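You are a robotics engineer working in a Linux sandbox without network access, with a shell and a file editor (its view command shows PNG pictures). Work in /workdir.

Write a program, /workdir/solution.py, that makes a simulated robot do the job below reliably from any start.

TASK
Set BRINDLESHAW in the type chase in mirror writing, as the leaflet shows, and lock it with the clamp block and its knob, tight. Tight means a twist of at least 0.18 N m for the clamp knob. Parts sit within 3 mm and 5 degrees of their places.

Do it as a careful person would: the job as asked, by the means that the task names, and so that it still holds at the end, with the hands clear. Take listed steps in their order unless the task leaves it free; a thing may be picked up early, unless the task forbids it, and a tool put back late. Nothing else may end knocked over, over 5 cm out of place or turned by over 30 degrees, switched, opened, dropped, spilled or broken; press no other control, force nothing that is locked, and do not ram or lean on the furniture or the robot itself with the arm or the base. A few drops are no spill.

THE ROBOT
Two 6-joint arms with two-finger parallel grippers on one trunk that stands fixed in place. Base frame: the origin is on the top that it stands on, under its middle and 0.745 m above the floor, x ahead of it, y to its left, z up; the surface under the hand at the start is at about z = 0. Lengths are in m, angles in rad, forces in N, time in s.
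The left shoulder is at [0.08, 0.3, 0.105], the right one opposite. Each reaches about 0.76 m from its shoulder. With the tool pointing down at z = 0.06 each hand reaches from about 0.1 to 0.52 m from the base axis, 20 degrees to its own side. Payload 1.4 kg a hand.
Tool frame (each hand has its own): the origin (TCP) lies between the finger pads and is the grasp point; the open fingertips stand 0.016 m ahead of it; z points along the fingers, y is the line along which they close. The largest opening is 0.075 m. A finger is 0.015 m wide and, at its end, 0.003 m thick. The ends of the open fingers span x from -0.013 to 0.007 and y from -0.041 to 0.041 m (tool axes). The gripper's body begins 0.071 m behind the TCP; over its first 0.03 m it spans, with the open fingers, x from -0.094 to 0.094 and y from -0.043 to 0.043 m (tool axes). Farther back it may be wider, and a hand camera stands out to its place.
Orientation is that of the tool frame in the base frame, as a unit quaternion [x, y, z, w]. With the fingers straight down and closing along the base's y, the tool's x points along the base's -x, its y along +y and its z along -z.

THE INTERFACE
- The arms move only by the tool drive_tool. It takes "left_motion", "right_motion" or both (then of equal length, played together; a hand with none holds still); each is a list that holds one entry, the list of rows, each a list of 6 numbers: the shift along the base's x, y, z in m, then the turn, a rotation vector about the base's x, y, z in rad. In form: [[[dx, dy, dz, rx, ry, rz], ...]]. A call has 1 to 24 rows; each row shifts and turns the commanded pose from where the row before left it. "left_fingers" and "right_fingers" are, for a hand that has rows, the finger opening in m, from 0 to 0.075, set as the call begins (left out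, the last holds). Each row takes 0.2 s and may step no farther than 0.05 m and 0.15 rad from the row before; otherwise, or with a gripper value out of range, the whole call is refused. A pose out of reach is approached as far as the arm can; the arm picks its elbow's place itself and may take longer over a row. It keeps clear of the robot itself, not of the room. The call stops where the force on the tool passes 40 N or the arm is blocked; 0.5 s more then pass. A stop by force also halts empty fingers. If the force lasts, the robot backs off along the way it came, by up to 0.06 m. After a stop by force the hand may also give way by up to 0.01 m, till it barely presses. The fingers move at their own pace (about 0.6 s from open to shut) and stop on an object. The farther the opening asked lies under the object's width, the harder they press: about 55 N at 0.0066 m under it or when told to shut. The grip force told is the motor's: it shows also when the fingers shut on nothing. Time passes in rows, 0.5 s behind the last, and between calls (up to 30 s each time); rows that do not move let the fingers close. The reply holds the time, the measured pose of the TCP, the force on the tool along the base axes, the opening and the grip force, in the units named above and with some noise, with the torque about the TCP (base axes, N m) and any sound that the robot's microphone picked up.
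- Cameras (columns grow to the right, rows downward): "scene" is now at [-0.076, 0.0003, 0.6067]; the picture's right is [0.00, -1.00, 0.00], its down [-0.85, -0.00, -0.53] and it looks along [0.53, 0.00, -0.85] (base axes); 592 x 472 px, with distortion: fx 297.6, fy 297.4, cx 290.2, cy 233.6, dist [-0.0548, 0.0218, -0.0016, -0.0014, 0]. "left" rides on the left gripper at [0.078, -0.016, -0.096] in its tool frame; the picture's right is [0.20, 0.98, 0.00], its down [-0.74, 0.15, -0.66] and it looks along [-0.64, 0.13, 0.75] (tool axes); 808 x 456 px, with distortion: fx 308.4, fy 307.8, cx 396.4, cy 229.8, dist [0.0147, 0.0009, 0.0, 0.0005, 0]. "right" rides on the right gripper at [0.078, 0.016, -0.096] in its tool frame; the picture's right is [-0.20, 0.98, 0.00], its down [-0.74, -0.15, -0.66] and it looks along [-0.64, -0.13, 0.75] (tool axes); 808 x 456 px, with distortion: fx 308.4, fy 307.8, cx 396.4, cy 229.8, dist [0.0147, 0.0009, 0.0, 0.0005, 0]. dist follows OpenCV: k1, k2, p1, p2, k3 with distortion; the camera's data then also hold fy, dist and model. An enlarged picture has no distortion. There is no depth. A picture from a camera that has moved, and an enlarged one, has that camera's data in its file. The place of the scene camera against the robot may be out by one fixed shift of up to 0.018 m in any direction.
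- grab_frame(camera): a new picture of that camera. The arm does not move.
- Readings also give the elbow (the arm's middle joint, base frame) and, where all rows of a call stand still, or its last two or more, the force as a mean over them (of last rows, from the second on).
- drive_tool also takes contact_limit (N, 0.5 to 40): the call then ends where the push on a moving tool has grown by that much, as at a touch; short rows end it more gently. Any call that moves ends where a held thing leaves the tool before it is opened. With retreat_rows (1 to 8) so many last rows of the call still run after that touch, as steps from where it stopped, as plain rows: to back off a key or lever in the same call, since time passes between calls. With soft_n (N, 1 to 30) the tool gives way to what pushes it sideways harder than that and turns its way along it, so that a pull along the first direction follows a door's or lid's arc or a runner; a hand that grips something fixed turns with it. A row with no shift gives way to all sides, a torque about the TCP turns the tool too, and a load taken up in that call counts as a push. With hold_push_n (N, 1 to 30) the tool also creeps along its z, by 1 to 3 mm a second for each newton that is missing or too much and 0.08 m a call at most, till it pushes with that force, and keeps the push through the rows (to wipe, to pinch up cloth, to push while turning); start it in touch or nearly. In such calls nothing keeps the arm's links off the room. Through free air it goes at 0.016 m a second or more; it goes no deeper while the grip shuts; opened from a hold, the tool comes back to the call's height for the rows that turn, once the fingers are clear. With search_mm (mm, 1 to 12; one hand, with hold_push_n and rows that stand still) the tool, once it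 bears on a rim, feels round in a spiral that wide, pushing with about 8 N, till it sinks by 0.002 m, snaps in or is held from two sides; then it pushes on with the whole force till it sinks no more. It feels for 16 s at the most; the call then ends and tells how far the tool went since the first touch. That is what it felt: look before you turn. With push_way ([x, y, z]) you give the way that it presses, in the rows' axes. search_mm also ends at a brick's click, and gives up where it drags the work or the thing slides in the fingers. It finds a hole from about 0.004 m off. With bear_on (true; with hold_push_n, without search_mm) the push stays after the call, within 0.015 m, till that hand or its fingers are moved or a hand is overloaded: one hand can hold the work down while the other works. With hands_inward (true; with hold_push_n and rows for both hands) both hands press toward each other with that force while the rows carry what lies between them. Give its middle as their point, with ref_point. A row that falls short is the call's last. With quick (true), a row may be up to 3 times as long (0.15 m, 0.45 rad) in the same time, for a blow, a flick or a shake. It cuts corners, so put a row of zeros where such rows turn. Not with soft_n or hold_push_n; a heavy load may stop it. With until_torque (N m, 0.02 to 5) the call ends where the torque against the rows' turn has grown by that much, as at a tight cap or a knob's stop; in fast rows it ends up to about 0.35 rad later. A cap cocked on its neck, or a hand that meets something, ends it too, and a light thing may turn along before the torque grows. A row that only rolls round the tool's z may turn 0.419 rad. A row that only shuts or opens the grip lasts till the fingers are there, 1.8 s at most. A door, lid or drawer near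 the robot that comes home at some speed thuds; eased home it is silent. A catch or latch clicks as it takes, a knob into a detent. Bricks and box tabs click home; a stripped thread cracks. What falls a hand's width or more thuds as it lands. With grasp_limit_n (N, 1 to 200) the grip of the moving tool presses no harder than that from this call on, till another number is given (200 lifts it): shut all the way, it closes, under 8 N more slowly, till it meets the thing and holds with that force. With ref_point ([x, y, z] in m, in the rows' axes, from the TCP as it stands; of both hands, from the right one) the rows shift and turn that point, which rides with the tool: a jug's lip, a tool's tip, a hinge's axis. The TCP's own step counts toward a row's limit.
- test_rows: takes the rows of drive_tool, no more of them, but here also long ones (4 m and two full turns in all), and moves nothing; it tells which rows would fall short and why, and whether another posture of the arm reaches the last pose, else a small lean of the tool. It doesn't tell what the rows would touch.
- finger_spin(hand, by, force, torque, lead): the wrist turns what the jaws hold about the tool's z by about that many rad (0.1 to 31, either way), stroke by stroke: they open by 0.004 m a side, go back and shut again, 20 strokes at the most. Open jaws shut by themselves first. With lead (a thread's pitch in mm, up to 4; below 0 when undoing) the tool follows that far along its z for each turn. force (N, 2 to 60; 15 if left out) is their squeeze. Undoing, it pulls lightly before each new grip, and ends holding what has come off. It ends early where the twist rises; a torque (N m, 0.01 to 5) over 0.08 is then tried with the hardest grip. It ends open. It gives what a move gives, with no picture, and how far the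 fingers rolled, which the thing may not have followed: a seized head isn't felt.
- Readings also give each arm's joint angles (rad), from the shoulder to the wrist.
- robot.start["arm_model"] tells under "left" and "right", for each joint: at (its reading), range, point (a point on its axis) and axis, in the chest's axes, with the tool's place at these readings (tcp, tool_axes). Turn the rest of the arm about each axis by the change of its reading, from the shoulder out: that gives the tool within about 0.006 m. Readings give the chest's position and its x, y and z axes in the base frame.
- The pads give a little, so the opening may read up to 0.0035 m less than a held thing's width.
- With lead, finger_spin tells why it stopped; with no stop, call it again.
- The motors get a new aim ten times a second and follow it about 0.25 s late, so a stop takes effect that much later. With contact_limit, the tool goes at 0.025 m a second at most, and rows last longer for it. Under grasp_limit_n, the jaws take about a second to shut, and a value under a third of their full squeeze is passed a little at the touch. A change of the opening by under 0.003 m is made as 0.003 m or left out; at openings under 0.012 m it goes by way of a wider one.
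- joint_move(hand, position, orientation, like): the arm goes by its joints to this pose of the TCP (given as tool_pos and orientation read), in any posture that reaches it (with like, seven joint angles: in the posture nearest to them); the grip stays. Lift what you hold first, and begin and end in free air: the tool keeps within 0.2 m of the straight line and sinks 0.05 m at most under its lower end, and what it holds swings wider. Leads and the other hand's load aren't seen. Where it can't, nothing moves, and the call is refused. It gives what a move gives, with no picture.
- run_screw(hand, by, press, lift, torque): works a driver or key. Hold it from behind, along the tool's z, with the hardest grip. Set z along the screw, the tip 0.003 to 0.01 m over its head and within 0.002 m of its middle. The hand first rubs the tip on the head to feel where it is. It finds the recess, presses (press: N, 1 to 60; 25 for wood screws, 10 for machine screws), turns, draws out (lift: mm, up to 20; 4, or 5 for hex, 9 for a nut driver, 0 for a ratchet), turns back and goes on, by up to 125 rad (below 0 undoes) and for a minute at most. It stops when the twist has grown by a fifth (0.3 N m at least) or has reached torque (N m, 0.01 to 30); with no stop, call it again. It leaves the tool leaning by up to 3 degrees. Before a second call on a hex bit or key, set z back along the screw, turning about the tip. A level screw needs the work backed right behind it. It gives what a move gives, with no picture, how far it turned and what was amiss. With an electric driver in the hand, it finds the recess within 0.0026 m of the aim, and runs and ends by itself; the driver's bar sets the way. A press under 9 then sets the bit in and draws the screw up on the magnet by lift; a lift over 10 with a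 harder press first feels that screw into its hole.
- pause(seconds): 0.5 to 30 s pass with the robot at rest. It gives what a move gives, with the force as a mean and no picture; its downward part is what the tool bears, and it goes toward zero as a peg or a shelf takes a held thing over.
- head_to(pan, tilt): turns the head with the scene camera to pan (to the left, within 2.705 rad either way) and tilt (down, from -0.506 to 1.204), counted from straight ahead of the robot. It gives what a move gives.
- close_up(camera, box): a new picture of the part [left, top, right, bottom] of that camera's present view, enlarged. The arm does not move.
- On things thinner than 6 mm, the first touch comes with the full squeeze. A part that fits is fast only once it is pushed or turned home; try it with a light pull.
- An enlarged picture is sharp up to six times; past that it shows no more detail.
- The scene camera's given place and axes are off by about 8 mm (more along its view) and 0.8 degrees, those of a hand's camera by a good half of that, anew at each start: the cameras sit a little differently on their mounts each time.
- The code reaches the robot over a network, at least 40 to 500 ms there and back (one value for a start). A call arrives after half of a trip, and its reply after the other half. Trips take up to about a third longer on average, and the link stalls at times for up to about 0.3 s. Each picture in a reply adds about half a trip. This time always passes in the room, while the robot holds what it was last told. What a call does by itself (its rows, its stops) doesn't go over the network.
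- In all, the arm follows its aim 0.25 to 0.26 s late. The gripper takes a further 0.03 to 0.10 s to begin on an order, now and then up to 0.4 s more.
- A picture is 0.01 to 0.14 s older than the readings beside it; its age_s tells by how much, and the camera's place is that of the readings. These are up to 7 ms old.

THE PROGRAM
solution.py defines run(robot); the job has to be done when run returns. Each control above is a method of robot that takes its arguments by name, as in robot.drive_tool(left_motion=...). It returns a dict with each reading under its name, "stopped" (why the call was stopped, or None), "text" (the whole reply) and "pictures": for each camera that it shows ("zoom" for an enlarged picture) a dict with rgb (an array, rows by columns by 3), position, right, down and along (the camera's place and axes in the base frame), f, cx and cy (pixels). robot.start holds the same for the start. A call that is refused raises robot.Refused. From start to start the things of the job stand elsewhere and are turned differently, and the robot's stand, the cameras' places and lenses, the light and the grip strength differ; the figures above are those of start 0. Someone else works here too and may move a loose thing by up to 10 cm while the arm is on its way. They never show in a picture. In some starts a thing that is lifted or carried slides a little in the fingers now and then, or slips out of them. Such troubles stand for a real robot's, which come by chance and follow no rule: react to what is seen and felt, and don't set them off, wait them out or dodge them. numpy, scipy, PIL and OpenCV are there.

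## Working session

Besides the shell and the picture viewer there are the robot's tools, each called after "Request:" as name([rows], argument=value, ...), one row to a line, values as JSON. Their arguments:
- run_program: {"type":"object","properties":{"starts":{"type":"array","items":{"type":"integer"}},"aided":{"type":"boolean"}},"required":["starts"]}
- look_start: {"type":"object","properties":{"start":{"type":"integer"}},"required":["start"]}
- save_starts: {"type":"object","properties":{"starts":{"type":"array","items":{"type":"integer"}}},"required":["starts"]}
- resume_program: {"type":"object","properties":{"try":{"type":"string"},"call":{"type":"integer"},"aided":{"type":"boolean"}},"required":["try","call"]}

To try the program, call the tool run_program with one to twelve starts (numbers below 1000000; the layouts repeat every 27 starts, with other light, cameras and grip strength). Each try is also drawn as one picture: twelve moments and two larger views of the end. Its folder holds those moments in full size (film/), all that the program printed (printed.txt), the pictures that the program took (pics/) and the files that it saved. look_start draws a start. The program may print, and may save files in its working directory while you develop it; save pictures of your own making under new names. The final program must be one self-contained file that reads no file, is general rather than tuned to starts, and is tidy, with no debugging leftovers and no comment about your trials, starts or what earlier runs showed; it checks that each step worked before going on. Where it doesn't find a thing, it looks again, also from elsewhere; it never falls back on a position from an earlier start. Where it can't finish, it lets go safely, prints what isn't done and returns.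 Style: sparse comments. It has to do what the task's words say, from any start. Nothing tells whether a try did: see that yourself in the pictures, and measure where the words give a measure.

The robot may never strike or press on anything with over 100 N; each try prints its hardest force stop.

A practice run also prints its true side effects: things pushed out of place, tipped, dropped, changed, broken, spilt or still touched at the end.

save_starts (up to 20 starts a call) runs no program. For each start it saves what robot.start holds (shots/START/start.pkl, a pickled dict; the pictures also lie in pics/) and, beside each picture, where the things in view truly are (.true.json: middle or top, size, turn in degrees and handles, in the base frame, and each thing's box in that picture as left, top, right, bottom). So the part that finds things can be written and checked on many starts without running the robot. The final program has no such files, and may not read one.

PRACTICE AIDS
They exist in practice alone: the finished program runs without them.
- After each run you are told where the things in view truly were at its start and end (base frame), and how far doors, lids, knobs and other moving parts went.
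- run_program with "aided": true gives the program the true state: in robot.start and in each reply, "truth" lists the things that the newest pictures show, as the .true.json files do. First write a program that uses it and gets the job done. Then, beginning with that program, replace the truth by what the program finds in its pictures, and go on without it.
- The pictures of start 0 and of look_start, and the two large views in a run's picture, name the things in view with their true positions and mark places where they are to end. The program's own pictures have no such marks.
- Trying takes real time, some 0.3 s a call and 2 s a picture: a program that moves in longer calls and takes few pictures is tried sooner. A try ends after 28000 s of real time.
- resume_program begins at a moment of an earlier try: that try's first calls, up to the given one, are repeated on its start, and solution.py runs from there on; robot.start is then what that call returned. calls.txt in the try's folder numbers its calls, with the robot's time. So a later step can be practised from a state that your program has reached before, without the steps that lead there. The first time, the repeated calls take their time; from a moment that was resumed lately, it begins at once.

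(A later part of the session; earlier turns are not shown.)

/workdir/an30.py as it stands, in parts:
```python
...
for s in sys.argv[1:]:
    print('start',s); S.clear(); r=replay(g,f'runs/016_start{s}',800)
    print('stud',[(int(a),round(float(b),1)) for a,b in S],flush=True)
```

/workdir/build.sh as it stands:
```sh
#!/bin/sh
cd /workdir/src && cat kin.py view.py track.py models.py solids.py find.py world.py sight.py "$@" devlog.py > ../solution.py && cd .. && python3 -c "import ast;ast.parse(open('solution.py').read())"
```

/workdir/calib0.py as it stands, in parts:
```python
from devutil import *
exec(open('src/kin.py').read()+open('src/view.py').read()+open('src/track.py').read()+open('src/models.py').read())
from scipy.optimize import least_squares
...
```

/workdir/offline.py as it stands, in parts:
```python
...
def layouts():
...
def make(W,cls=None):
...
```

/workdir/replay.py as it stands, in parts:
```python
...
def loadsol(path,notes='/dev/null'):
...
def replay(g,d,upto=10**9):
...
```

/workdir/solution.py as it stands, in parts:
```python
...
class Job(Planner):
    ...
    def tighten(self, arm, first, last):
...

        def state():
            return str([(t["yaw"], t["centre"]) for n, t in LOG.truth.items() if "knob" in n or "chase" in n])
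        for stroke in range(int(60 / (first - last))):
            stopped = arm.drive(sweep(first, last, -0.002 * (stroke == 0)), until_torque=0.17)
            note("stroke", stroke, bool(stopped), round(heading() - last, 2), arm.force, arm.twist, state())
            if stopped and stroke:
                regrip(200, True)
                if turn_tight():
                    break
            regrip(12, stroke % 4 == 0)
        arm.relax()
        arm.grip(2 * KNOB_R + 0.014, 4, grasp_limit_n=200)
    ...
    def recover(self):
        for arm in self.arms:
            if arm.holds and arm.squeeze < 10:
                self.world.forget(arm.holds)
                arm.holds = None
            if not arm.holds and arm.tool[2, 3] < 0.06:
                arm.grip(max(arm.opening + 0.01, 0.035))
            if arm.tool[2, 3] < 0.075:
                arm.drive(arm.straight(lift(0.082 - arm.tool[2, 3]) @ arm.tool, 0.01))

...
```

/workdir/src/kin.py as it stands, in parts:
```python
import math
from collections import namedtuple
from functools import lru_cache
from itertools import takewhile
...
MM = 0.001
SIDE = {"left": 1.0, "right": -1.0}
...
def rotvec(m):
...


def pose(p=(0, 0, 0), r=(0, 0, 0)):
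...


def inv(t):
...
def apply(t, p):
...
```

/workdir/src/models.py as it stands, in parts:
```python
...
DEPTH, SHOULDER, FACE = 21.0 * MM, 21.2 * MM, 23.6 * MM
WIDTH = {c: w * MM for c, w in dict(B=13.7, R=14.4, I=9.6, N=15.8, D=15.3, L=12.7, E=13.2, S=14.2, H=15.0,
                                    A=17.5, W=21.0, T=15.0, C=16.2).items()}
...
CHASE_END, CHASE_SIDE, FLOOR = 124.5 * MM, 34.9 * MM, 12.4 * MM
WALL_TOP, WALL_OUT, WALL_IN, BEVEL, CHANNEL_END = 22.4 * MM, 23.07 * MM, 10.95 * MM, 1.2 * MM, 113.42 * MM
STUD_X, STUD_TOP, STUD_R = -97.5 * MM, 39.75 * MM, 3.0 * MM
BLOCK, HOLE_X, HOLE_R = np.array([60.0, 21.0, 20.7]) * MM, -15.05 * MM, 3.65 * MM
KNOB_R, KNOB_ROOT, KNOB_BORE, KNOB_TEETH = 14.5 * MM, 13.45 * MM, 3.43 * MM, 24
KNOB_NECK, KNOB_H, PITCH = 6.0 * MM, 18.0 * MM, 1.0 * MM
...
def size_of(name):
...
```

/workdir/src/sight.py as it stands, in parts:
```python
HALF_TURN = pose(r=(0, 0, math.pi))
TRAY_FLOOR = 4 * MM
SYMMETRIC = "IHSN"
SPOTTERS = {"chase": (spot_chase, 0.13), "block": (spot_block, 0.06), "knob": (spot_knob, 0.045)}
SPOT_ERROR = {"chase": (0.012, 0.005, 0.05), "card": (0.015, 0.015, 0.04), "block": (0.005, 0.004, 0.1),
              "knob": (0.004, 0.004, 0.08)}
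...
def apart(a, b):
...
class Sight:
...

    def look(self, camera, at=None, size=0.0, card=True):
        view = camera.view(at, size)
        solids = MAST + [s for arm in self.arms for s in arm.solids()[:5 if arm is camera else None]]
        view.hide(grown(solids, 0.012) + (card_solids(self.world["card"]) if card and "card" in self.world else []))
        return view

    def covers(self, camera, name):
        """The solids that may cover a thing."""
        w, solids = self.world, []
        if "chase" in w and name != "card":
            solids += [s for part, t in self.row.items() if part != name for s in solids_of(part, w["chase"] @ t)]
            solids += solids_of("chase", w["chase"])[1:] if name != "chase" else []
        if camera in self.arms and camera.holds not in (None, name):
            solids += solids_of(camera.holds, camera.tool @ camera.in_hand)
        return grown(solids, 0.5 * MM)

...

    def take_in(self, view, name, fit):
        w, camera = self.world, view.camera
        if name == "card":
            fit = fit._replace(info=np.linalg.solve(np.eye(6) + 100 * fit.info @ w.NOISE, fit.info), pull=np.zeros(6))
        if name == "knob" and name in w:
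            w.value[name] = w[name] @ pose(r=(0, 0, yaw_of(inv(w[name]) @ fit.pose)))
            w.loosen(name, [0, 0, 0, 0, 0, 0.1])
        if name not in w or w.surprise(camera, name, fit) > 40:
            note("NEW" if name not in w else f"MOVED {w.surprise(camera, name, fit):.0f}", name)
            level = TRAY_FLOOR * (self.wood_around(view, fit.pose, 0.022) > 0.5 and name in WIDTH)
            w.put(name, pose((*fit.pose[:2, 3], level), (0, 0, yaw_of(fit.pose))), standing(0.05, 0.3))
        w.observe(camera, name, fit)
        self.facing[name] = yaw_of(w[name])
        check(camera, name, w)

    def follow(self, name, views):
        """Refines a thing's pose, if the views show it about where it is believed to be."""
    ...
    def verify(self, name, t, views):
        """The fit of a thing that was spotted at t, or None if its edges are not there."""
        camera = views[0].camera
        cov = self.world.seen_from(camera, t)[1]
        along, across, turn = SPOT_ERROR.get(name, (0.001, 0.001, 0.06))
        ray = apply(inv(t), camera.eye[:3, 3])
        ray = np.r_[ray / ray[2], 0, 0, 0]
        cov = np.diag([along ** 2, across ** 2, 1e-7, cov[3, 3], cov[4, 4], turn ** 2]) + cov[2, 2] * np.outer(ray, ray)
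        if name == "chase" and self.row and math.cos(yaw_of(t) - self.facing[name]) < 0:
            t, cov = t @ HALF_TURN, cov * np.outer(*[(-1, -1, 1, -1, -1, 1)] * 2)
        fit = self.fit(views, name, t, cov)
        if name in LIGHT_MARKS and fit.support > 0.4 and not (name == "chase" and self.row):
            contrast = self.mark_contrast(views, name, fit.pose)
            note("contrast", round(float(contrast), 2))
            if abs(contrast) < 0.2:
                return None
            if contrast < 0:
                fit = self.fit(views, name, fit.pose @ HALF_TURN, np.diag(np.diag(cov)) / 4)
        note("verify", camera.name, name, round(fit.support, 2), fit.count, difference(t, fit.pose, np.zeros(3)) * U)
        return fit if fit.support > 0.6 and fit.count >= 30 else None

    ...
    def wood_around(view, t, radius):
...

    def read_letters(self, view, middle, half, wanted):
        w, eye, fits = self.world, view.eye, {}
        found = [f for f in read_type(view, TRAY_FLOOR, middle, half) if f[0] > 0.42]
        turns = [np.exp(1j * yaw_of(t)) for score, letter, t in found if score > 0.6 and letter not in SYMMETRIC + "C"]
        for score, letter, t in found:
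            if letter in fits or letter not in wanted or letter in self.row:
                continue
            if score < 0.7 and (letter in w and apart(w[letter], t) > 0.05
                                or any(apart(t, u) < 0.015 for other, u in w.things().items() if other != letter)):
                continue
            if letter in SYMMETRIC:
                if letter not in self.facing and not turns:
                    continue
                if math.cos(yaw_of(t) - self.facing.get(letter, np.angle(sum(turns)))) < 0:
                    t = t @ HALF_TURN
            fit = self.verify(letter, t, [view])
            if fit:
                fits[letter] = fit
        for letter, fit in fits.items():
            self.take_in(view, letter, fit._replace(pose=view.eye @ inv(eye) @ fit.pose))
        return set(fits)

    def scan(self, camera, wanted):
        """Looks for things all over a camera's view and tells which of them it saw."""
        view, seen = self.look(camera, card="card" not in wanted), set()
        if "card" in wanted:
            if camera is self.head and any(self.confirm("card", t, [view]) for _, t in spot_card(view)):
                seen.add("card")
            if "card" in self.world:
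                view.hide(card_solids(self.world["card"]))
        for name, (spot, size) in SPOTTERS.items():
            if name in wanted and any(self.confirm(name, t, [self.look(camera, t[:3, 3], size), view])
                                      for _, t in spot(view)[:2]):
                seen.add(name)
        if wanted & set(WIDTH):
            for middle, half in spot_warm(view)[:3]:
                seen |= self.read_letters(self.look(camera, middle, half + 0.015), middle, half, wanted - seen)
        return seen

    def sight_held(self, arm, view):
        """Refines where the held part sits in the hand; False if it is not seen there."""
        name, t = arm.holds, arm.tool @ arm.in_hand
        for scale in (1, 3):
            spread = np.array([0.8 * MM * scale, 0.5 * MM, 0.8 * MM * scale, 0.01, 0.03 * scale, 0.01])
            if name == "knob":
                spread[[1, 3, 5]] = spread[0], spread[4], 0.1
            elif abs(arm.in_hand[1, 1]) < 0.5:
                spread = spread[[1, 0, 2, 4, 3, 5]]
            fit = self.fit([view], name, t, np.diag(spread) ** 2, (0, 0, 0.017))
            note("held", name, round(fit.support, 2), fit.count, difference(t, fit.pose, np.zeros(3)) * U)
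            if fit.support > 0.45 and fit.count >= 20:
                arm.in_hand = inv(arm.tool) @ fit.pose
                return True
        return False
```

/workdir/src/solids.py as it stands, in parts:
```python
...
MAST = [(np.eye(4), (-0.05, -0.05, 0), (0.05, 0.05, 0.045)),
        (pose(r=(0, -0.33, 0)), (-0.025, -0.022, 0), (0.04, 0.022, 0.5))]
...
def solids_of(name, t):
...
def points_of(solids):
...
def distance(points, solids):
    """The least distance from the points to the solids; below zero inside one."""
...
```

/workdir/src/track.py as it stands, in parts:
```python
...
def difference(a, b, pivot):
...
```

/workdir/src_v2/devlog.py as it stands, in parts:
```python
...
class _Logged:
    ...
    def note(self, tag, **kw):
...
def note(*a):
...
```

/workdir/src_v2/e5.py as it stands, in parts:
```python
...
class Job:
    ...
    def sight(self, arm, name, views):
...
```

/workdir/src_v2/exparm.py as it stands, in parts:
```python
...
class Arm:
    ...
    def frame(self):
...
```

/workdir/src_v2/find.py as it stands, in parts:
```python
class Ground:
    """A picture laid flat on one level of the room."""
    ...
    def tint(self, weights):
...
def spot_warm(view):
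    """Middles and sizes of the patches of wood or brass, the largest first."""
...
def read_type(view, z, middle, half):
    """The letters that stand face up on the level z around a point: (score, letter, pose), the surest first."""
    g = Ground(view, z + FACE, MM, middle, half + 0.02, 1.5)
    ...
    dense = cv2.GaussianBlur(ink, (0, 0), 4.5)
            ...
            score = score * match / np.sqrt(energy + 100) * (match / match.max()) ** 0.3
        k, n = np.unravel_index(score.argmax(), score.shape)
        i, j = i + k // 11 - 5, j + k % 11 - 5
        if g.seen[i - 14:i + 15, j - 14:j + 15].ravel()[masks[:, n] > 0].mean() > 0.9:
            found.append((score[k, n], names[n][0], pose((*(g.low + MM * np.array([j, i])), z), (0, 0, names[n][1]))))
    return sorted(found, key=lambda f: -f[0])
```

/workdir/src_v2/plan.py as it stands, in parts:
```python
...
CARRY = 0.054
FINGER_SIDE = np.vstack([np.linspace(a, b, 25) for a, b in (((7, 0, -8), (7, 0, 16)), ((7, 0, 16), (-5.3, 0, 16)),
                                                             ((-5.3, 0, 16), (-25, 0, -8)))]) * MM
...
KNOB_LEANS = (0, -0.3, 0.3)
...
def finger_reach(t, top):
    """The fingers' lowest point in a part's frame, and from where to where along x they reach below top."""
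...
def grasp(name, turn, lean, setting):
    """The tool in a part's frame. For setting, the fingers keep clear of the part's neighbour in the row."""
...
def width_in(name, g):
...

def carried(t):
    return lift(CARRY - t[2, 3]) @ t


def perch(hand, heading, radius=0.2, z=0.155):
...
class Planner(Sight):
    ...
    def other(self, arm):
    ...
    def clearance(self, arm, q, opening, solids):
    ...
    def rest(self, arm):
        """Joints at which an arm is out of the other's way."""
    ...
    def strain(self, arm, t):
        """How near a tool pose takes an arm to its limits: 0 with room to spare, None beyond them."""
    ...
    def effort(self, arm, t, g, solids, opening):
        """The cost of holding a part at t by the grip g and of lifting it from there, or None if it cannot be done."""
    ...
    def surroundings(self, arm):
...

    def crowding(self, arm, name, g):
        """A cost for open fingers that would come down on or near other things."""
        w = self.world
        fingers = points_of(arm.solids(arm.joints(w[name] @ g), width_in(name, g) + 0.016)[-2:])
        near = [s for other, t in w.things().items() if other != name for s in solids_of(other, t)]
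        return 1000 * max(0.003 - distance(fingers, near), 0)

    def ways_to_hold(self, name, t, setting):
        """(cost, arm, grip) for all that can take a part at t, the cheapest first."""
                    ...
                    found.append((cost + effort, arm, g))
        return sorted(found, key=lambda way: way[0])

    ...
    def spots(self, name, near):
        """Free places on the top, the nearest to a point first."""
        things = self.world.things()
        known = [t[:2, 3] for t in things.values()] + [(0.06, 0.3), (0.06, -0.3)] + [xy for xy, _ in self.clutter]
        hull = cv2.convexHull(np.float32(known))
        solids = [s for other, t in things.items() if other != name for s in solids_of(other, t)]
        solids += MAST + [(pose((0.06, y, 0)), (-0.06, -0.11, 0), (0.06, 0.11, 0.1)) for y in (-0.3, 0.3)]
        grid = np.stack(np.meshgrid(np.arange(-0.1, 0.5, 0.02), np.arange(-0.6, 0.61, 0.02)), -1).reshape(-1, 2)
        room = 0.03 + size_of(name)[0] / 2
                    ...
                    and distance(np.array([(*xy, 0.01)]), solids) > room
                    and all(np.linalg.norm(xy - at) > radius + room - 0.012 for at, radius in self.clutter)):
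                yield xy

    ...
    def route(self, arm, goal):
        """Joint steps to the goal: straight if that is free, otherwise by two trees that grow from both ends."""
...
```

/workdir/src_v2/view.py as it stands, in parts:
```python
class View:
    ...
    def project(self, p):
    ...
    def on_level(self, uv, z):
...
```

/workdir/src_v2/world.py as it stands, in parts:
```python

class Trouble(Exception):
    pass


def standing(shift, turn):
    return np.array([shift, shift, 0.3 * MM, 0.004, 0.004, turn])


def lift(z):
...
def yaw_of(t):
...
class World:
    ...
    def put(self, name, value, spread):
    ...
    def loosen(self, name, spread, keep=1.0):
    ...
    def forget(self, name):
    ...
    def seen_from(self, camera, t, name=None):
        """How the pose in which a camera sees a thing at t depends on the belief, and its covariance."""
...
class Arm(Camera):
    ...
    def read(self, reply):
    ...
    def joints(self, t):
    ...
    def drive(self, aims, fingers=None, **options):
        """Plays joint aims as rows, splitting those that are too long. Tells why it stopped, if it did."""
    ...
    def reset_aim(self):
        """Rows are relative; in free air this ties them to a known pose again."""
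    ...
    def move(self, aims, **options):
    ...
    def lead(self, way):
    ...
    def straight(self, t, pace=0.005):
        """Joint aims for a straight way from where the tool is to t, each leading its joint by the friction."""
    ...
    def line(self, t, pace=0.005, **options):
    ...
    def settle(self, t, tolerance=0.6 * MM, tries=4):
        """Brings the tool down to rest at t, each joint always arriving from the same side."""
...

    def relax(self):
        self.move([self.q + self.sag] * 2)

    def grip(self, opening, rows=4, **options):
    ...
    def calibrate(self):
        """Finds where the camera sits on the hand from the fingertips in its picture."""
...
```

```bash
cd /workdir && rm -rf src_v3 && cp -r src src_v3 && python3 - <<'EOF'
import re
def sub(f, a, b, n=1):
    s = open(f).read()
    assert s.count(a) >= 1, (f, a)
    assert n == 0 or s.count(a) == n, (f, a, s.count(a))
    open(f, 'w').write(s.replace(a, b))

# find.py: the runner-up letter
sub('src/find.py', '''    """The letters that stand face up on the level z around a point: (score, letter, pose), the surest first."""''',
 '''    """The letters that stand face up on the level z around a point, the surest first.

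    Each comes with its score and with one or two readings (letter, pose).
    """''')
sub('src/find.py', '''        k, n = np.unravel_index(score.argmax(), score.shape)
        i, j = i + k // 11 - 5, j + k % 11 - 5
        if g.seen[i - 14:i + 15, j - 14:j + 15].ravel()[masks[:, n] > 0].mean() > 0.9:
            found.append((score[k, n], names[n][0], pose((*(g.low + MM * np.array([j, i])), z), (0, 0, names[n][1]))))
    return sorted(found, key=lambda f: -f[0])''',
'''        best, readings = score.max(0), {}
        for n in takewhile(lambda n: best[n] > max(0.8 * best.max(), 0.36) and len(readings) < 2, np.argsort(-best)):
            v, u = np.add(divmod(score[:, n].argmax(), 11), (i - 5, j - 5))
            if g.seen[v - 14:v + 15, u - 14:u + 15].ravel()[masks[:, n] > 0].mean() < 0.9:
                break
            readings.setdefault(names[n][0], pose((*(g.low + MM * np.array([u, v])), z), (0, 0, names[n][1])))
        if readings and best.max() > 0.42:
            found.append((best.max(), list(readings.items())))
    return sorted(found, key=lambda f: -f[0])''')

sub('src/world.py', '''    def relax(self):
        self.move([self.q + self.sag] * 2)''', '''    def relax(self):
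        self.drive([self.q + self.sag] * 2)''')

# sight.py
sub('src/sight.py', '''SPOT_ERROR = {''', '''EVERYTHING = {*WIDTH, *SPOTTERS, "card"}
SPOT_ERROR = {''')
sub('src/sight.py', '''    def look(self, camera, at=None''', '''    def parts_in_row(self):
        return {name: self.world["chase"] @ t for name, t in self.row.items()} if "chase" in self.world else {}

    def look(self, camera, at=None''')
sub('src/sight.py', '''            solids += [s for part, t in self.row.items() if part != name for s in solids_of(part, w["chase"] @ t)]
''', '''            solids += [s for part, t in self.parts_in_row().items() for s in solids_of(part, t)]
''')
sub('src/sight.py', '''    def take_in(self, view, name, fit):''', '''    def grounded(self, view, name, t):
        """The pose of a thing that shows at t, moved along the line of sight onto what it stands on."""
        if name in ("chase", "card"):
            return pose((*t[:2, 3], 0), (0, 0, yaw_of(t)))
        size = size_of(name)
        top = view.project(apply(t, (0, 0, size[2])))

        def on(z):
            return pose((*view.on_level(top, z + size[2])[0, :2], z), (0, 0, yaw_of(t)))
        if "chase" in self.world:
            levels = [(FLOOR, 0, CHANNEL_END, 4 * MM), (WALL_TOP, 0, CHASE_END, WALL_OUT + 3 * MM), (FLOOR, 0, CHASE_END, CHASE_SIDE)]
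            for z, x, along, across in [(STUD_TOP - 3 * MM, STUD_X, 5 * MM, 5 * MM)] * (name == "knob") + levels:
                p = apply(inv(self.world["chase"]), on(z)[:3, 3])
                if abs(p[0] - x) < along and abs(p[1]) < across:
                    return on(z)
        return on(TRAY_FLOOR * (self.wood_around(view, t, max(size) / 2 + 0.01) > 0.5))

    def take_in(self, view, name, fit):''')
sub('src/sight.py', '''            level = TRAY_FLOOR * (self.wood_around(view, fit.pose, 0.022) > 0.5 and name in WIDTH)
            w.put(name, pose((*fit.pose[:2, 3], level), (0, 0, yaw_of(fit.pose))), standing(0.05, 0.3))
''', '''            w.put(name, self.grounded(view, name, fit.pose), standing(0.05, 0.3))
''')
sub('src/sight.py', '''        camera = views[0].camera
        cov = self.world.seen_from(camera, t)[1]
''', '''        camera, t = views[0].camera, self.grounded(views[0], name, t)
        cov = self.world.seen_from(camera, t)[1]
''')
sub('src/sight.py', '''        return fit if fit.support > 0.6 and fit.count >= 30 else None''',
 '''        return fit if fit.support > (0.55 if name in WIDTH else 0.6) and fit.count >= 30 else None''')
s = open('src/sight.py').read()
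a, b = s.index('    def read_letters('), s.index('    def scan(')
s = s[:a] + '''    def read_letters(self, view, middle, half, wanted):
        """Takes in the wanted letters that stand around a point and tells which these are."""
        w, eye, fits = self.world, view.eye, {}
        found = read_type(view, TRAY_FLOOR, middle, half)
        turns = [np.exp(1j * yaw_of(t)) for score, ((letter, t), *_) in found if score > 0.6 and letter not in SYMMETRIC + "C"]
        for score, readings in found:
            at = self.grounded(view, *readings[0])
            if not wanted & dict(readings).keys() or any(apart(at, t) < 0.007 for t in self.parts_in_row().values()):
                continue
            tries = []
            for letter, t in readings:
                usual = self.facing.get(letter, np.angle(sum(turns)))
                fit = self.verify(letter, t @ HALF_TURN if letter in SYMMETRIC and math.cos(yaw_of(t) - usual) < 0 else t, [view])
                if fit:
                    tries.append((fit.support, letter, fit))
            if not tries:
                continue
            _, letter, fit = max(tries)
            doubted = (letter in w and apart(w[letter], at) > 0.05
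                       or any(apart(at, t) < 0.015 for other, t in w.things().items() if other != letter))
            if letter in wanted and letter not in self.row and not (doubted and score < 0.7):
                fits.setdefault(letter, fit)
        for letter, fit in fits.items():
            self.take_in(view, letter, fit._replace(pose=view.eye @ inv(eye) @ fit.pose))
        return set(fits)

''' + s[b:]
s = s.replace('spot_warm(view)[:3]', 'spot_warm(view)[:5]')
a = s.index('    def sight_held(')
s = s[:a] + '''    def sight_held(self, arm, view, scales=(1, 3, 6)):
        """Refines where the held part sits in the hand; False if it is not seen there."""
        name, t, best = arm.holds, arm.tool @ arm.in_hand, 0.45
        for scale in takewhile(lambda _: best < 0.65, scales):
            spread = np.array([0.8 * MM * scale, 0.5 * MM, 0.8 * MM * scale, 0.01, 0.03 * scale, 0.01])
            if name == "knob":
                spread[[1, 3, 5]] = spread[0], spread[4], 0.1
            elif abs((inv(arm.tool) @ t)[1, 1]) < 0.5:
                spread = spread[[1, 0, 2, 4, 3, 5]]
            fit = self.fit([view], name, t, np.diag(spread) ** 2, (0, 0, 0.017))
            note("held", name, scale, round(fit.support, 2), fit.count, difference(t, fit.pose, np.zeros(3)) * U)
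            if fit.support > best + 0.01 * (scale - 1) and fit.count >= 20:
                best, arm.in_hand = fit.support, inv(arm.tool) @ fit.pose
        return best > 0.45
'''
open('src/sight.py', 'w').write(s)

# plan.py
sub('src/plan.py', 'return lift(CARRY - t[2, 3]) @ t', 'return lift(max(CARRY - t[2, 3], 0.035)) @ t')
sub('src/plan.py', '''    def crowding(self, arm, name, g):
        """A cost for open fingers that would come down on or near other things."""
        w = self.world
        fingers = points_of(arm.solids(arm.joints(w[name] @ g), width_in(name, g) + 0.016)[-2:])
        near = [s for other, t in w.things().items() if other != name for s in solids_of(other, t)]
        return 1000 * max(0.003 - distance(fingers, near), 0)
''', '''    def can_reach(self, arm, t, room):
        return self.strain(arm, t) is not None and self.clearance(arm, arm.joints(t), 0.075, self.surroundings(arm)) > room

    def neighbours(self, name):
        things = {**self.world.things(), **self.parts_in_row()}
        return [s for other, t in things.items() if other != name for s in solids_of(other, t)]

    def crowding(self, arm, name, g):
        """A cost for open fingers that would come down on or near other things."""
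        tool, width = self.world[name] @ g, width_in(name, g)
        tips = [apply(tool, FINGER_SIDE + (0, s * (width / 2 + y), 0)) for s in (1, -1) for y in (0.003, 0.01, 0.017)]
        roots = points_of(arm.solids(arm.joints(tool), width + 0.016)[-3:-1])
        return 1000 * max(0.0015 - distance(np.vstack([*tips, roots]), self.neighbours(name)), 0)
''')
sub('src/plan.py', '''        things = self.world.things()
        known = [t[:2, 3] for t in things.values()] + [(0.06, 0.3), (0.06, -0.3)] + [xy for xy, _ in self.clutter]
        hull = cv2.convexHull(np.float32(known))
        solids = [s for other, t in things.items() if other != name for s in solids_of(other, t)]
        solids += MAST + [(pose((0.06, y, 0)), (-0.06, -0.11, 0), (0.06, 0.11, 0.1)) for y in (-0.3, 0.3)]
''', '''        hull = cv2.convexHull(np.float32([t[:2, 3] for t in self.world.things().values()] + self.clutter + [(0.06, 0.3), (0.06, -0.3)]))
        solids = self.neighbours(name) + MAST + [(pose((0.06, y, 0)), (-0.06, -0.11, 0), (0.06, 0.11, 0.1)) for y in (-0.3, 0.3)]
''')
sub('src/plan.py', '''and all(np.linalg.norm(xy - at) > radius + room - 0.012 for at, radius in self.clutter)):''',
 '''and all(np.linalg.norm(xy - at) > room for at in self.clutter)):''')
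sub('src/kin.py', 'from collections import namedtuple\n', 'from collections import Counter, namedtuple\nfrom contextlib import suppress\n')
EOF
cat > src/job.py <<'EOF'


WORD = "BRINDLESHAW"
PARTS = (*WORD, "block", "knob")
TIGHT = 0.4
KNOB_RUN = 2 * math.pi * (STUD_TOP - FLOOR - BLOCK[2]) / PITCH
# Heading from the shoulder, roll of the hand and distance from the shoulder.
LOOKOUTS = ((0.9, 0, 0.2), (0.1, 0, 0.2), (-0.7, 0, 0.2), (0.9, -1.5, 0.32), (0.9, 1.5, 0.2), (1.7, 1.5, 0.32),
            (0.9, 0, 0.32), (-0.7, 1.5, 0.2), (-1.4, 0, 0.2), (1.7, 0, 0.2))


def place_of(name):
    """Where a part belongs, in the frame of the chase. The word starts at the end that is away from the stud."""
    if name == "block":
        return pose((STUD_X - HOLE_X, 0, FLOOR))
    if name == "knob":
        return pose((STUD_X, 0, FLOOR + BLOCK[2]))
    k = WORD.index(name)
    play = (0.8 + 0.13 * k) * MM
    return pose((CHANNEL_END - play - sum(WIDTH[c] for c in WORD[:k]) - WIDTH[name] / 2, 0, FLOOR))


def unturned(g):
    return pose(r=(0, 0, -yaw_of(g))) @ g


def turning(at, g, first, last):
    """Tool poses that turn a knob about its axis from one heading to another."""
    return [pose(at, (0, 0, yaw)) @ g for yaw in np.linspace(first, last, int(abs(first - last) / 0.11) + 2)]


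class Job(Planner):
    def __init__(self, robot):
        super().__init__(robot)
        self.tried, self.turned = Counter(), 0.0

    def go(self, arm, q, fingers=None):
        arm.reset_aim()
        steps = self.route(arm, q)
        arm.move(steps[:-1] + [q + arm.lead(q - arm.q)] * 2, fingers=fingers)

    def travel(self, arm, t, fingers=None):
        self.park(self.other(arm))
        self.go(arm, arm.joints(t), fingers)

    def park(self, arm):
        q = self.rest(arm)
        if np.abs(q - arm.q).max() > 0.1:
            self.go(arm, q)

    def tour(self, arm, lookouts):
        """Takes an arm to each of the lookouts that it can get to."""
        for heading, roll, radius in lookouts:
            t = perch(arm.name, heading, radius) @ pose(r=(0, 0, roll * SIDE[arm.name]))
            if self.can_reach(arm, t, 0.025):
                try:
                    self.travel(arm, t, None if arm.holds else 0.075)
                except Trouble:
                    continue
                yield arm

    def viewpoints(self):
        """Moves the head and the arms from one place to look from to the next."""
        for arm in sorted(self.arms, key=lambda arm: -np.abs(arm.q - self.rest(arm)).max()):
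            if not arm.holds:
                arm.grip(0.075)
                yield arm
        for pans, lookouts in (((0, 0.8, -0.8), ()), ((-0.8, 0, 0.8, 1.7, -1.7), LOOKOUTS[:3]), ((-0.8, 0, 0.8), LOOKOUTS[3:])):
            for pan in pans:
                self.head.turn(pan)
                yield self.head
            for arm in self.arms:
                for _ in self.tour(arm, lookouts):
                    yield arm
                    self.head.turn(SIDE[arm.name] * 0.8)
                    yield self.head
                self.park(arm)

    def missing(self, names):
        return set(names) - set(self.world.things()) - set(self.row) - {arm.holds for arm in self.arms}

    def search(self, *names):
        cameras = self.viewpoints()
        while self.missing(names):
            camera = next(cameras, None)
            if not camera:
                raise NotFound("not found: " + ", ".join(sorted(self.missing(names))))
            self.scan(camera, self.missing(EVERYTHING))

    def survey(self):
        for arm in self.arms:
            arm.calibrate()
        for pan in (0, 0.8, -0.8, -1.7, -2.6, 1.7, 2.6):
            if abs(pan) < 1 or "card" not in self.world:
                self.head.turn(pan)
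                self.scan(self.head, self.missing(EVERYTHING) | {"card"})
        for arm in self.arms:
            for _ in self.tour(arm, LOOKOUTS[:3]):
                if not arm.calibrated:
                    arm.calibrate()
                self.scan(arm, EVERYTHING - {"card"})
            self.park(arm)
        for pan in (-0.8, 0, 0.8):
            self.head.turn(pan)
            self.scan(self.head, self.missing(EVERYTHING) | {"card", "chase"})
            self.map_clutter(self.look(self.head))
        self.search("chase", *PARTS)

    def map_clutter(self, view):
        g = Ground(view, 0.008, 0.015)
        warm = g.tint((1, 0, -1))
        for i, j in np.argwhere(g.seen & (warm > g.usual(warm) + 0.09)):
            xy = g.low + g.step * np.array([j, i])
            if any(apart(pose((*xy, 0)), t) < 0.12 for t in self.world.things().values()):
                self.clutter.append(xy)

    def spot_again(self, arm, name):
        """Looks at a thing from close by, and forgets where it was if it is not in view."""
        w = self.world
        at = apply(w[name], (0, 0, 0.015))
        if name == "chase":
            seen = self.follow(name, [self.look(arm, apply(arm.tool, (0, 0, 0.03)), 0.05), self.look(arm)])
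        elif name in WIDTH:
            seen = name in self.read_letters(self.look(arm, at, 0.045), at, 0.04, set(WIDTH))
        else:
            seen = self.follow(name, [self.look(arm, at, 0.045)])
        if not seen and name not in self.scan(arm, {name}):
            w.forget(name)
            raise Trouble(f"{name} is not where it was")

    def goal(self, name):
        return self.world["chase"] @ place_of(name)

    def ways_to_set(self, name):
        """(cost, arm, grip) for all that can put a part in its place, the cheapest first."""
        if name != "knob":
            return self.ways_to_hold(name, self.goal(name), True)
        arcs = [(arm, lean, self.arc(arm, self.goal(name)[:3, 3], grasp(name, 0, lean, True)))
                for arm in self.arms for lean in KNOB_LEANS]
        return cheapest((arc[0] + abs(lean) + 0.1 * (k % 3 > 0), arm, grasp(name, k * math.pi / 6, lean, True))
                        for arm, lean, arc in arcs if arc for k in range(12))

    def ranked(self, name, ways):
        return cheapest((cost + self.crowding(arm, name, g) + 0.3 * self.tried[name, arm, g.tobytes()], arm, g)
                        for cost, arm, g in ways)

    def choose(self, name):
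        """The arm and the grip with which to take a part up: one that can set it, or else one to pass it on."""
        here = self.world[name]
        ways = self.ranked(name, [(cost + effort, arm, g) for cost, arm, g in self.ways_to_set(name)
                                  if (effort := self.effort(arm, here, g, self.surroundings(arm), 0.04)) is not None])
        if ways and ways[0][0] < 2.5:
            note("direct", name, ways[0][1].name, round(ways[0][0], 2), rotvec(ways[0][2]))
            return ways[0][1:]
        firsts = self.ranked(name, self.ways_to_hold(name, here, False))
        for cost, arm, g in firsts[:6]:
            relay = self.relay_for(name, arm, g)
            if relay and not (ways and ways[0][0] < cost + relay[0] + 1):
                note("relay", name, arm.name, round(cost, 2), rotvec(g), round(relay[0], 2), relay[1][:2, 3] * 1e3)
                return arm, g
        if ways or firsts:
            return (ways or firsts)[0][1:]
        raise Trouble(f"no arm can take {name}")

    def relay_for(self, name, arm, g):
        onward = self.ways_to_set(name)[:4]
        return self.relay(name, arm, g, onward, self.goal(name)[:2, 3]) if onward else None

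    def reach(self, arm, name, g):
        """Brings the open fingers around a part, looking at it on the way."""
        w = self.world
        planned = w[name]

        def wanted():
            return w[name] @ pose(r=(0, 0, yaw_of(planned) - yaw_of(w[name]))) @ g if name == "knob" else w[name] @ g
        self.travel(arm, carried(planned) @ g, fingers=width_in(name, g) + 0.024)
        self.spot_again(arm, name)
        if apart(planned, w[name]) > 0.03 or self.effort(arm, wanted() @ inv(g), g, self.surroundings(arm), 0.04) is None:
            raise Trouble(f"{name} lies elsewhere")
        above = lift(size_of(name)[2] + 0.005 - finger_reach(g, 0)[0])
        for _ in range(3):
            arm.settle(above @ wanted(), tries=2)
            if not self.follow(name, [self.look(arm, apply(w[name], (0, 0, 0.015)), 0.03)]):
                raise Trouble(f"{name} is not under the hand")
            if apart(wanted(), arm.tool) < 0.9 * MM:
                break
        arm.line(wanted())
        note("at grasp", difference(wanted(), arm.tool, np.zeros(3)) * U)

    def pick(self, name):
        w = self.world
        arm, g = self.choose(name)
        self.tried[name, arm, g.tobytes()] += 1
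        self.reach(arm, name, g)
        width = width_in(name, g)
        arm.grip(max(width - 0.008, 0), 5)
        note("gripped", arm.opening, arm.squeeze)
        if abs(arm.opening - width) > 0.004 or arm.squeeze < 15:
            raise Trouble(f"{name} is not between the fingers")
        t = w[name]
        w.forget(name)
        arm.holds, arm.in_hand = name, inv(arm.tool) @ t
        arm.in_hand[1, 3] -= apply(arm.in_hand, (0, 0, 0.015))[1]
        arm.line(carried(t) @ inv(t) @ arm.tool, 0.012)
        self.check_held(arm)

    def look_at_held(self, arm):
        return self.look(arm, apply(arm.tool @ arm.in_hand, (0, 0, 0.012)), 0.03 + 0.02 * (arm.holds == "block"))

    def check_held(self, arm, view=None):
        if arm.squeeze < 10 or not self.sight_held(arm, view or self.look_at_held(arm)):
            raise Trouble(f"{arm.holds} is not seen in the hand")

    def release(self, arm, level):
        """Lets go of a part that stands on a level, and lifts the hand off it."""
        arm.relax()
        name, t = arm.holds, arm.tool @ arm.in_hand
        arm.grip(arm.opening + 0.01)
        arm.holds, self.facing[name] = None, yaw_of(t)
        self.world.put(name, pose((*t[:2, 3], level), (0, 0, yaw_of(t))), standing(0.002, 0.03))
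        arm.line(lift(0.004) @ carried(t) @ inv(t) @ arm.tool, 0.01)

    def set_down(self, arm):
        """Puts the held part on a free place, from where it can be taken another way."""
        name, g = arm.holds, inv(arm.in_hand)
        for _ in range(4):
            relay = "chase" in self.world and self.relay_for(name, arm, g) or self.relay(name, arm, g, [(0, arm, g)], arm.tool[:2, 3])
            if not relay:
                raise Trouble(f"no place to put {name} down")
            t = relay[1]
            self.travel(arm, carried(t) @ g)
            view = self.look(arm, t[:3, 3], 0.06)
            if max(self.wood_around(view, t, radius) for radius in (0.012, 0.025, 0.035)) < 0.15:
                break
            self.clutter.append(t[:2, 3])
        self.sight_held(arm, self.look_at_held(arm))
        arm.line(lift(0.01) @ t @ inv(arm.in_hand), 0.01)
        arm.line(lift(-0.002) @ t @ inv(arm.in_hand), 0.004)
        self.release(arm, 0)
        self.spot_again(arm, name)

    def held_in_chase(self, arm, down=False):
        """Looks at the chase and at the held part, and tells where the part is in the chase's frame."""
        views = [self.look(arm, apply(arm.tool, (0, 0, 0.02)), 0.045), self.look(arm)]
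        if down:
            self.sight_held(arm, views[0], (1,))
        else:
            self.check_held(arm, views[0])
        if not self.follow("chase", views):
            raise Trouble("the chase is not under the hand")
        note("IN CHASE", (self.felt_in_chase(arm) - place_of(arm.holds)[:3, 3]) * 1e3, arm.force)
        return self.felt_in_chase(arm)

    def tool_for(self, arm, t):
        return self.world["chase"] @ t @ inv(arm.in_hand)

    def felt_in_chase(self, arm):
        return (inv(self.world["chase"]) @ arm.tool @ arm.in_hand)[:3, 3]

    def hover(self, arm, t, tolerance):
        """Holds the part still at t in the chase's frame, within the tolerances along x and y."""
        for k in range(8):
            arm.settle(self.tool_for(arm, t), min(tolerance), 3)
            if (np.abs(self.held_in_chase(arm) - t[:3, 3])[:2] < np.add(tolerance, 0.1 * MM * k)).all():
                return
        raise Trouble(f"{arm.holds} does not come to rest over its place")

    def approach(self, arm, t):
        self.travel(arm, self.tool_for(arm, carried(t)))
        self.spot_again(arm, "chase")
        self.check_held(arm)
        if not self.can_set(arm) or apart(self.tool_for(arm, t), arm.tool) > 0.03:
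            raise Trouble(f"{arm.holds} cannot be set from here")

    def set_letter(self, arm):
        name = arm.holds
        free = min([place_of(name)[0, 3] - 2 * MM] + [t[0, 3] - (WIDTH[c] + WIDTH[name]) / 2 for c, t in self.row.items()])
        back = pose((free - 4 * MM, 0, FLOOR))
        self.approach(arm, back)
        for _ in range(4):
            self.hover(arm, lift(0.015) @ back, (2 * MM, 0.9 * MM))
            arm.line(self.tool_for(arm, lift(MM) @ back))
            if self.felt_in_chase(arm)[2] < FLOOR + 0.0045:
                break
            arm.line(lift(0.012) @ arm.tool)
        else:
            raise Trouble(f"{name} does not go into the chase")
        self.slide(arm)
        self.leave_in_chase(arm)

    def slide(self, arm):
        """Moves the held letter along the chase's floor to its place."""
        place = place_of(arm.holds)
        tolerance = (0.6 if arm.holds == WORD[-1] else 1.0) * MM
        ahead, looked = MM, False
        for _ in range(9):
            short = place[0, 3] - self.felt_in_chase(arm)[0]
            note("slide", round(short * 1e3, 1), round(ahead * 1e3, 1), self.felt_in_chase(arm)[1:] * 1e3 - (0, 12.4), arm.force)
            if abs(short) > tolerance:
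                if short * ahead < 0:
                    ahead = math.copysign(MM, short)
                arm.line(self.tool_for(arm, pose((ahead, 0, MM)) @ place), 0.003)
                ahead, looked = ahead + math.copysign(0.8 * MM, short), False
            elif looked:
                break
            else:
                arm.relax()
                self.held_in_chase(arm, down=True)
                looked = True

    def leave_in_chase(self, arm):
        """Lets go of a part, and measures from above where it has come to sit."""
        w, name = self.world, arm.holds
        self.release(arm, FLOOR)
        up = lift(0.04) @ arm.tool
        arm.line(up if self.can_reach(arm, up, 0.012) else arm.tool, 0.02, fingers=0.075)
        views = [self.look(arm, apply(w[name], (0, 0, 0.02)), 0.045), self.look(arm)]
        if not (self.follow("chase", views) and self.follow(name, views[:1])):
            w.forget(name)
            raise Trouble(f"{name} is not seen in the chase")

    def set_block(self, arm):
        place = place_of("block")
        self.approach(arm, place)
        for _ in range(5):
            self.hover(arm, lift(STUD_TOP - FLOOR + 0.003) @ place, (0.5 * MM, 0.5 * MM))
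            arm.line(self.tool_for(arm, lift(STUD_TOP - FLOOR - 0.008) @ place), 0.003)
            if self.felt_in_chase(arm)[2] < STUD_TOP - 0.004:
                break
            arm.line(lift(0.008) @ arm.tool)
        else:
            raise Trouble("the block does not go over the stud")
        arm.line(self.tool_for(arm, lift(-MM) @ place), 0.004)
        note("block down", self.felt_in_chase(arm) * 1e3)
        if self.felt_in_chase(arm)[2] > FLOOR + 0.0045:
            raise Trouble("the block does not go down into the chase")
        self.leave_in_chase(arm)

    def knob_arc(self, arm, g):
        return self.arc(arm, self.goal("knob")[:3, 3], unturned(g))

    def set_knob(self, arm):
        """Starts the knob on the stud's thread."""
        _, first, last = self.knob_arc(arm, inv(arm.in_hand))

        def on_stud(height):
            return pose((STUD_X, 0, STUD_TOP + height), (0, 0, first - yaw_of(inv(arm.in_hand)) - yaw_of(self.world["chase"])))
        self.approach(arm, on_stud(0))
        self.hover(arm, on_stud(0.003), (0.5 * MM, 0.5 * MM))
        arm.drive(arm.straight(self.tool_for(arm, on_stud(-0.004)), 0.003))
        at = (lift(-0.002) @ arm.tool @ arm.in_hand)[:3, 3]
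        arm.drive(arm.along(turning(at, unturned(inv(arm.in_hand)), first, last)), until_torque=0.35)
        self.turned = first - last
        self.release(arm, STUD_TOP - PITCH)
        self.world.loosen("knob", [0, 0, 1.5 * MM, 0, 0, 0])

    def tighten(self):
        """Runs the knob down the stud stroke by stroke with a light grip, and then turns it tight with a hard one."""
        w, ways = self.world, self.ways_to_set("knob")
        if not ways:
            raise Trouble("no arm can turn the knob")
        arm, g = ways[0][1], unturned(ways[0][2])
        _, first, last = self.knob_arc(arm, g)
        self.reach(arm, "knob", pose(r=(0, 0, first - yaw_of(w["knob"]))) @ g)

        def sweep(a, b):
            return arm.along(turning(w["knob"][:3, 3], g, a, b))

        def open_and_turn_back(look):
            turn = (first - last) / 2 - math.remainder(yaw_of(arm.tool) - (first + last) / 2, 2 * math.pi)
            self.turned += turn
            w["knob"][2, 3] -= PITCH * turn / (2 * math.pi)
            arm.grip(2 * KNOB_R + 0.014, 2)
            arm.move(sweep(first - turn, first))
            if look:
                w.loosen("knob", [MM, MM, MM / 2, 0, 0, 0.1])
                if not self.follow("knob", [self.look(arm, apply(w["knob"], (0, 0, 0.015)), 0.04)]):
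                    raise Trouble("the knob is not on the stud")
            wanted = pose(w["knob"][:3, 3], (0, 0, first)) @ g
            note("knob", w["knob"][:3, 3] * 1e3, "miss", difference(wanted, arm.tool, np.zeros(3)) * U)
            if np.linalg.norm((wanted - arm.tool)[:3, 3]) > 2.5 * MM:
                arm.line(wanted)

        def turns_tight():
            arm.grip(0, 6, grasp_limit_n=200)
            twists = [0.0]
            for yaw in np.arange(first, max(last, first - 0.8), -0.035):
                arm.move(sweep(yaw, yaw - 0.035)[-1:] * 2)
                twists.append(arm.twist)
                note("final", round(yaw - first, 3), arm.force, arm.twist, (arm.aim - arm.q) * 1e3, state())
                twist = np.mean(twists[-3:])
                if twist > TIGHT or len(twists) > 5 and twist < 0.13:
                    break
            return twist > TIGHT

        for stroke in takewhile(lambda _: self.turned < 2 * KNOB_RUN, range(100)):
            arm.grip(0, 6, grasp_limit_n=12)
            stopped = arm.drive(sweep(first, last), until_torque=0.35)
            note("stroke", stroke, bool(stopped), round(self.turned, 1), arm.force, arm.twist, state())
            firm = stopped or self.turned > KNOB_RUN - 2 * math.pi
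            open_and_turn_back(firm or stroke % 4 == 0)
            if firm:
                if turns_tight():
                    arm.relax()
                    arm.grip(2 * KNOB_R + 0.014)
                    arm.drive(arm.straight(lift(0.04) @ arm.tool, 0.01))
                    return
                open_and_turn_back(False)
        raise Trouble("the knob does not get tight")

    def can_set(self, arm):
        name, g = arm.holds, inv(arm.in_hand)
        if name == "knob":
            return abs(g[2, 1]) < 0.1 and self.knob_arc(arm, g) is not None
        low, _, front = finger_reach(g, SHOULDER)
        note("grip low, front", round(low * 1e3, 1), round((size_of(name)[0] / 2 - front) * 1e3, 1))
        return (abs(g[1, 1]) > 0.9 and 9.5 * MM < low < 17 * MM and front < size_of(name)[0] / 2 + 0.3 * MM
                and self.effort(arm, self.goal(name), g, self.surroundings(arm), 0.03) is not None)

    def in_place(self, name, slack):
        """Whether a part sits at its place; the last letter has to leave room for the block."""
        miss = difference(self.goal(name), self.world[name], np.zeros(3))
        if np.linalg.norm(miss[:3]) < 0.015:
            note("SET", name, miss * U)
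        if name == "knob":
            return np.linalg.norm(miss[:2]) < 5 * MM and miss[2] > -4 * MM
        along = (0.7 if name == WORD[-1] else 2.3) * MM + slack
        return (np.abs(miss[[0, 1, 2, 5]]) < (along, 2.5 * MM, 4 * MM, 0.08)).all()

    def recover(self):
        """Opens the hands that hold nothing, and lifts both clear of the work."""
        for arm in self.arms:
            if arm.squeeze < 10:
                arm.holds = None
            if not arm.holds:
                arm.grip(min(max(arm.opening + 0.01, 0.035), 0.075), grasp_limit_n=200)
            clear = 0.1 if "block" in self.row else 0.085
            if arm.tool[2, 3] < clear - 0.007:
                arm.drive(arm.straight(lift(clear - arm.tool[2, 3]) @ arm.tool, 0.01))

    def bring(self, name):
        """Takes one step after the other till a part is in its place. Tells what kept it from that, if anything."""
        w, patience, fails, trouble = self.world, 10, 0, "it does not stay in its place"
        for step in takewhile(lambda _: patience > 0, range(30)):
            try:
                self.search("chase", name)
                arm = next((arm for arm in self.arms if arm.holds), None)
                if arm and fails < 2 and self.can_set(arm):
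                    {"block": self.set_block, "knob": self.set_knob}.get(name, self.set_letter)(arm)
                elif arm:
                    self.set_down(arm)
                elif not self.in_place(name, 0.1 * MM * min(step, 7)):
                    fails = 0
                    self.pick(name)
                else:
                    if name == "knob":
                        self.tighten()
                    self.row[name] = pose(((inv(w["chase"]) @ w[name])[0, 3], 0, place_of(name)[2, 3]))
                    w.forget(name)
                    return None
            except Trouble as error:
                note("TROUBLE", str(error))
                trouble, fails, patience = str(error), fails + 1, patience - (4 if isinstance(error, NotFound) else 1)
                self.recover()
        return trouble

    def withdraw(self):
        """Puts down what is still held and takes the hands clear."""
        for arm in self.arms:
            with suppress(Trouble):
                if arm.holds:
                    self.set_down(arm)
            if arm.holds:
                arm.drive(arm.straight(lift(-(arm.tool @ arm.in_hand)[2, 3]) @ arm.tool), contact_limit=10)
                arm.holds = None
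            self.recover()
        for arm in self.arms:
            with suppress(Trouble):
                self.park(arm)


def run(robot):
    job = Job(robot)
    try:
        job.survey()
    except Trouble:
        job.recover()
    for k, name in enumerate(PARTS):
        trouble = job.bring(name)
        if trouble:
            print(f"Not done: {', '.join(PARTS[k:])} ({trouble}).")
            break
    else:
        print(f"{WORD} is set and the knob is tight.")
    job.withdraw()
    devend(job)
EOF
python3 - <<'EOF'
def sub(f, a, b, n=1):
    s = open(f).read()
    assert s.count(a) == n, (f, a, s.count(a))
    open(f, 'w').write(s.replace(a, b))
sub('/workdir/src/world.py', '''class Trouble(Exception):
    pass
''', '''class Trouble(Exception):
    pass


class NotFound(Trouble):
    pass
''')
sub('/workdir/src/plan.py', '''def carried(t):''', '''def cheapest(ways):
    return sorted(ways, key=lambda way: way[0])


def carried(t):''')
sub('/workdir/src/plan.py', 'return sorted(found, key=lambda way: way[0])', 'return cheapest(found)')
open('/workdir/src/devlog.py','a').write('''

def state():
    return str([(t["yaw"], t["centre"]) for n, t in LOG.truth.items() if "knob" in n or "chase" in n])


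def devend(job):
    if "chase" in job.world:
        job.head.turn(math.atan2(job.world["chase"][1, 3], job.world["chase"][0, 3]))
        job.look(job.head)
''')
EOF
./build.sh plan.py job.py && echo ok; cat an23.py | head -40; python3 --version
```

```text
ok
import sys,glob,re,numpy as np
for d in sorted(glob.glob(sys.argv[1]+'*'),key=lambda s:int(s.split('start')[1])):
    out={}
    for l in open(d+'/notes.txt'):
        p=l.split()
        if len(p)>4 and p[1] in('follow','held'):
            k=p[1]+' '+(p[2] if len(p[2])>1 else 'let')
            out.setdefault(k,[]).append(float(p[3]))
    print(d[-8:],' | '.join(f"{k}: {min(v):.2f} {np.percentile(v,10):.2f} {np.median(v):.2f}" for k,v in sorted(out.items())))
Python 3.13.15
```

```bash
cd /workdir && cat > ed.py <<'EOF'
def sub(f, a, b, n=1):
    f = '/workdir/src/' + f
    s = open(f).read()
    assert s.count(a) == n, (f, a, s.count(a))
    open(f, 'w').write(s.replace(a, b))
EOF
python3 - <<'EOF'
from ed import sub
sub('sight.py', '''            solids += [s for part, t in self.parts_in_row().items() for s in solids_of(part, t)]
            solids += solids_of("chase", w["chase"])[1:] if name != "chase" else []
''', '''            solids += [s for part, t in self.parts_in_row().items() for s in solids_of(part, t)]
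            if name == "chase":
                solids += [s for part, t in w.things().items() if part != name and t[2, 3] > FLOOR / 2 for s in solids_of(part, t)]
            else:
                solids += solids_of("chase", w["chase"])[1:]
''')
sub('sight.py', '''                usual = self.facing.get(letter, np.angle(sum(turns)))
                fit = self.verify(letter, t @ HALF_TURN if letter in SYMMETRIC and math.cos(yaw_of(t) - usual) < 0 else t, [view])
''', '''                if letter in SYMMETRIC:
                    if letter not in self.facing and not turns:
                        break
                    if math.cos(yaw_of(t) - self.facing.get(letter, np.angle(sum(turns)))) < 0:
                        t = t @ HALF_TURN
                fit = self.verify(letter, t, [view])
''')
sub('sight.py', '''        name, t, best = arm.holds, arm.tool @ arm.in_hand, 0.45
''', '''        name, t, across, best = arm.holds, arm.tool @ arm.in_hand, abs(arm.in_hand[1, 1]) < 0.5, 0.45
''')
sub('sight.py', 'elif abs((inv(arm.tool) @ t)[1, 1]) < 0.5:', 'elif across:')
sub('job.py', '''            if arm.squeeze < 10:
                arm.holds = None
''', '''            if arm.holds and arm.squeeze < 10:
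                self.facing[arm.holds], arm.holds = yaw_of(arm.tool @ arm.in_hand), None
''')
EOF
./build.sh plan.py job.py && cat > an32.py <<'EOF'
exec(open('offline.py').read())
for s,W in layouts().items():
    j=make(W)
    print(s,[''.join('x' if j.can_reach(a,perch(a.name,h,r)@pose(r=(0,0,roll*SIDE[a.name])),0.025) else '.' for h,roll,r in LOOKOUTS) for a in j.arms])
EOF
OMP_NUM_THREADS=1 python3 an32.py; cat > an33.py <<'EOF'
import sys
from replay import *
for s in sys.argv[1:]:
    g=loadsol('solution.py',f'/tmp/n{s}.txt'); replay(g,f'runs/016_start{s}',22)
    L=open(f'/tmp/n{s}.txt').read().splitlines()
    print(s,len(L),[l for l in L if 'WRONG' in l or 'MOVED' in l], ''.join(l.split()[2][0] for l in L if ' NEW ' in l))
EOF
OMP_NUM_THREADS=1 python3 an33.py 8 7 12 2 5
```

```text
0 ['xxxxxxxxxx', 'xxxxxxxxxx']
1 ['xxxxxxxxxx', 'xxxxxxxxxx']
2 ['xxxxxxxxxx', 'xxxxxxxxxx']
3 ['xxxxxxxxxx', 'xxxxxxxxxx']
4 ['xxxxxxxxxx', 'xxxxxxxxxx']
5 ['xxxxxxxxxx', 'xxxxxxxxxx']
6 ['xxxxxxxxxx', 'xxxxxxxxxx']
7 ['xxxxxxxxxx', 'xxxxxxxxxx']
8 ['xxxxxxxxxx', 'xxxxxxxxxx']
9 ['xxxxxxxxxx', 'xxxxxxxxxx']
11 ['xxxxxxxxxx', 'xxxxxxxxxx']
12 ['xxxxxxxxxx', 'xxxxxxxxxx']
13 ['xxxxxxxxxx', 'xxxxxxxxxx']
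14 ['xxxxxxxxxx', 'xxxxxxxxxx']
15 ['xxxxxxxxxx', 'xxxxxxxxxx']
16 ['xxxxxxxxxx', 'xxxxxxxxxx']
17 ['xxxxxxxxxx', 'xxxxxxxxxx']
18 ['xxxxxxxxxx', 'xxxxxxxxxx']
19 ['xxxxxxxxxx', 'xxxxxxxxxx']
8 48 [] ccbkWTIEHRDNS
7 53 [] cckNCDLSBTAEI
12 66 [] ccbkNDSCBLAWTIE
2 58 [] ccbTWHAREINBCDL
5 42 [] ccbSDNCLBRruns/016_start8 diverged 16: close_up vs head_to
runs/016_start7 diverged end
runs/016_start12 diverged end
runs/016_start2 diverged end
runs/016_start5 diverged end
```

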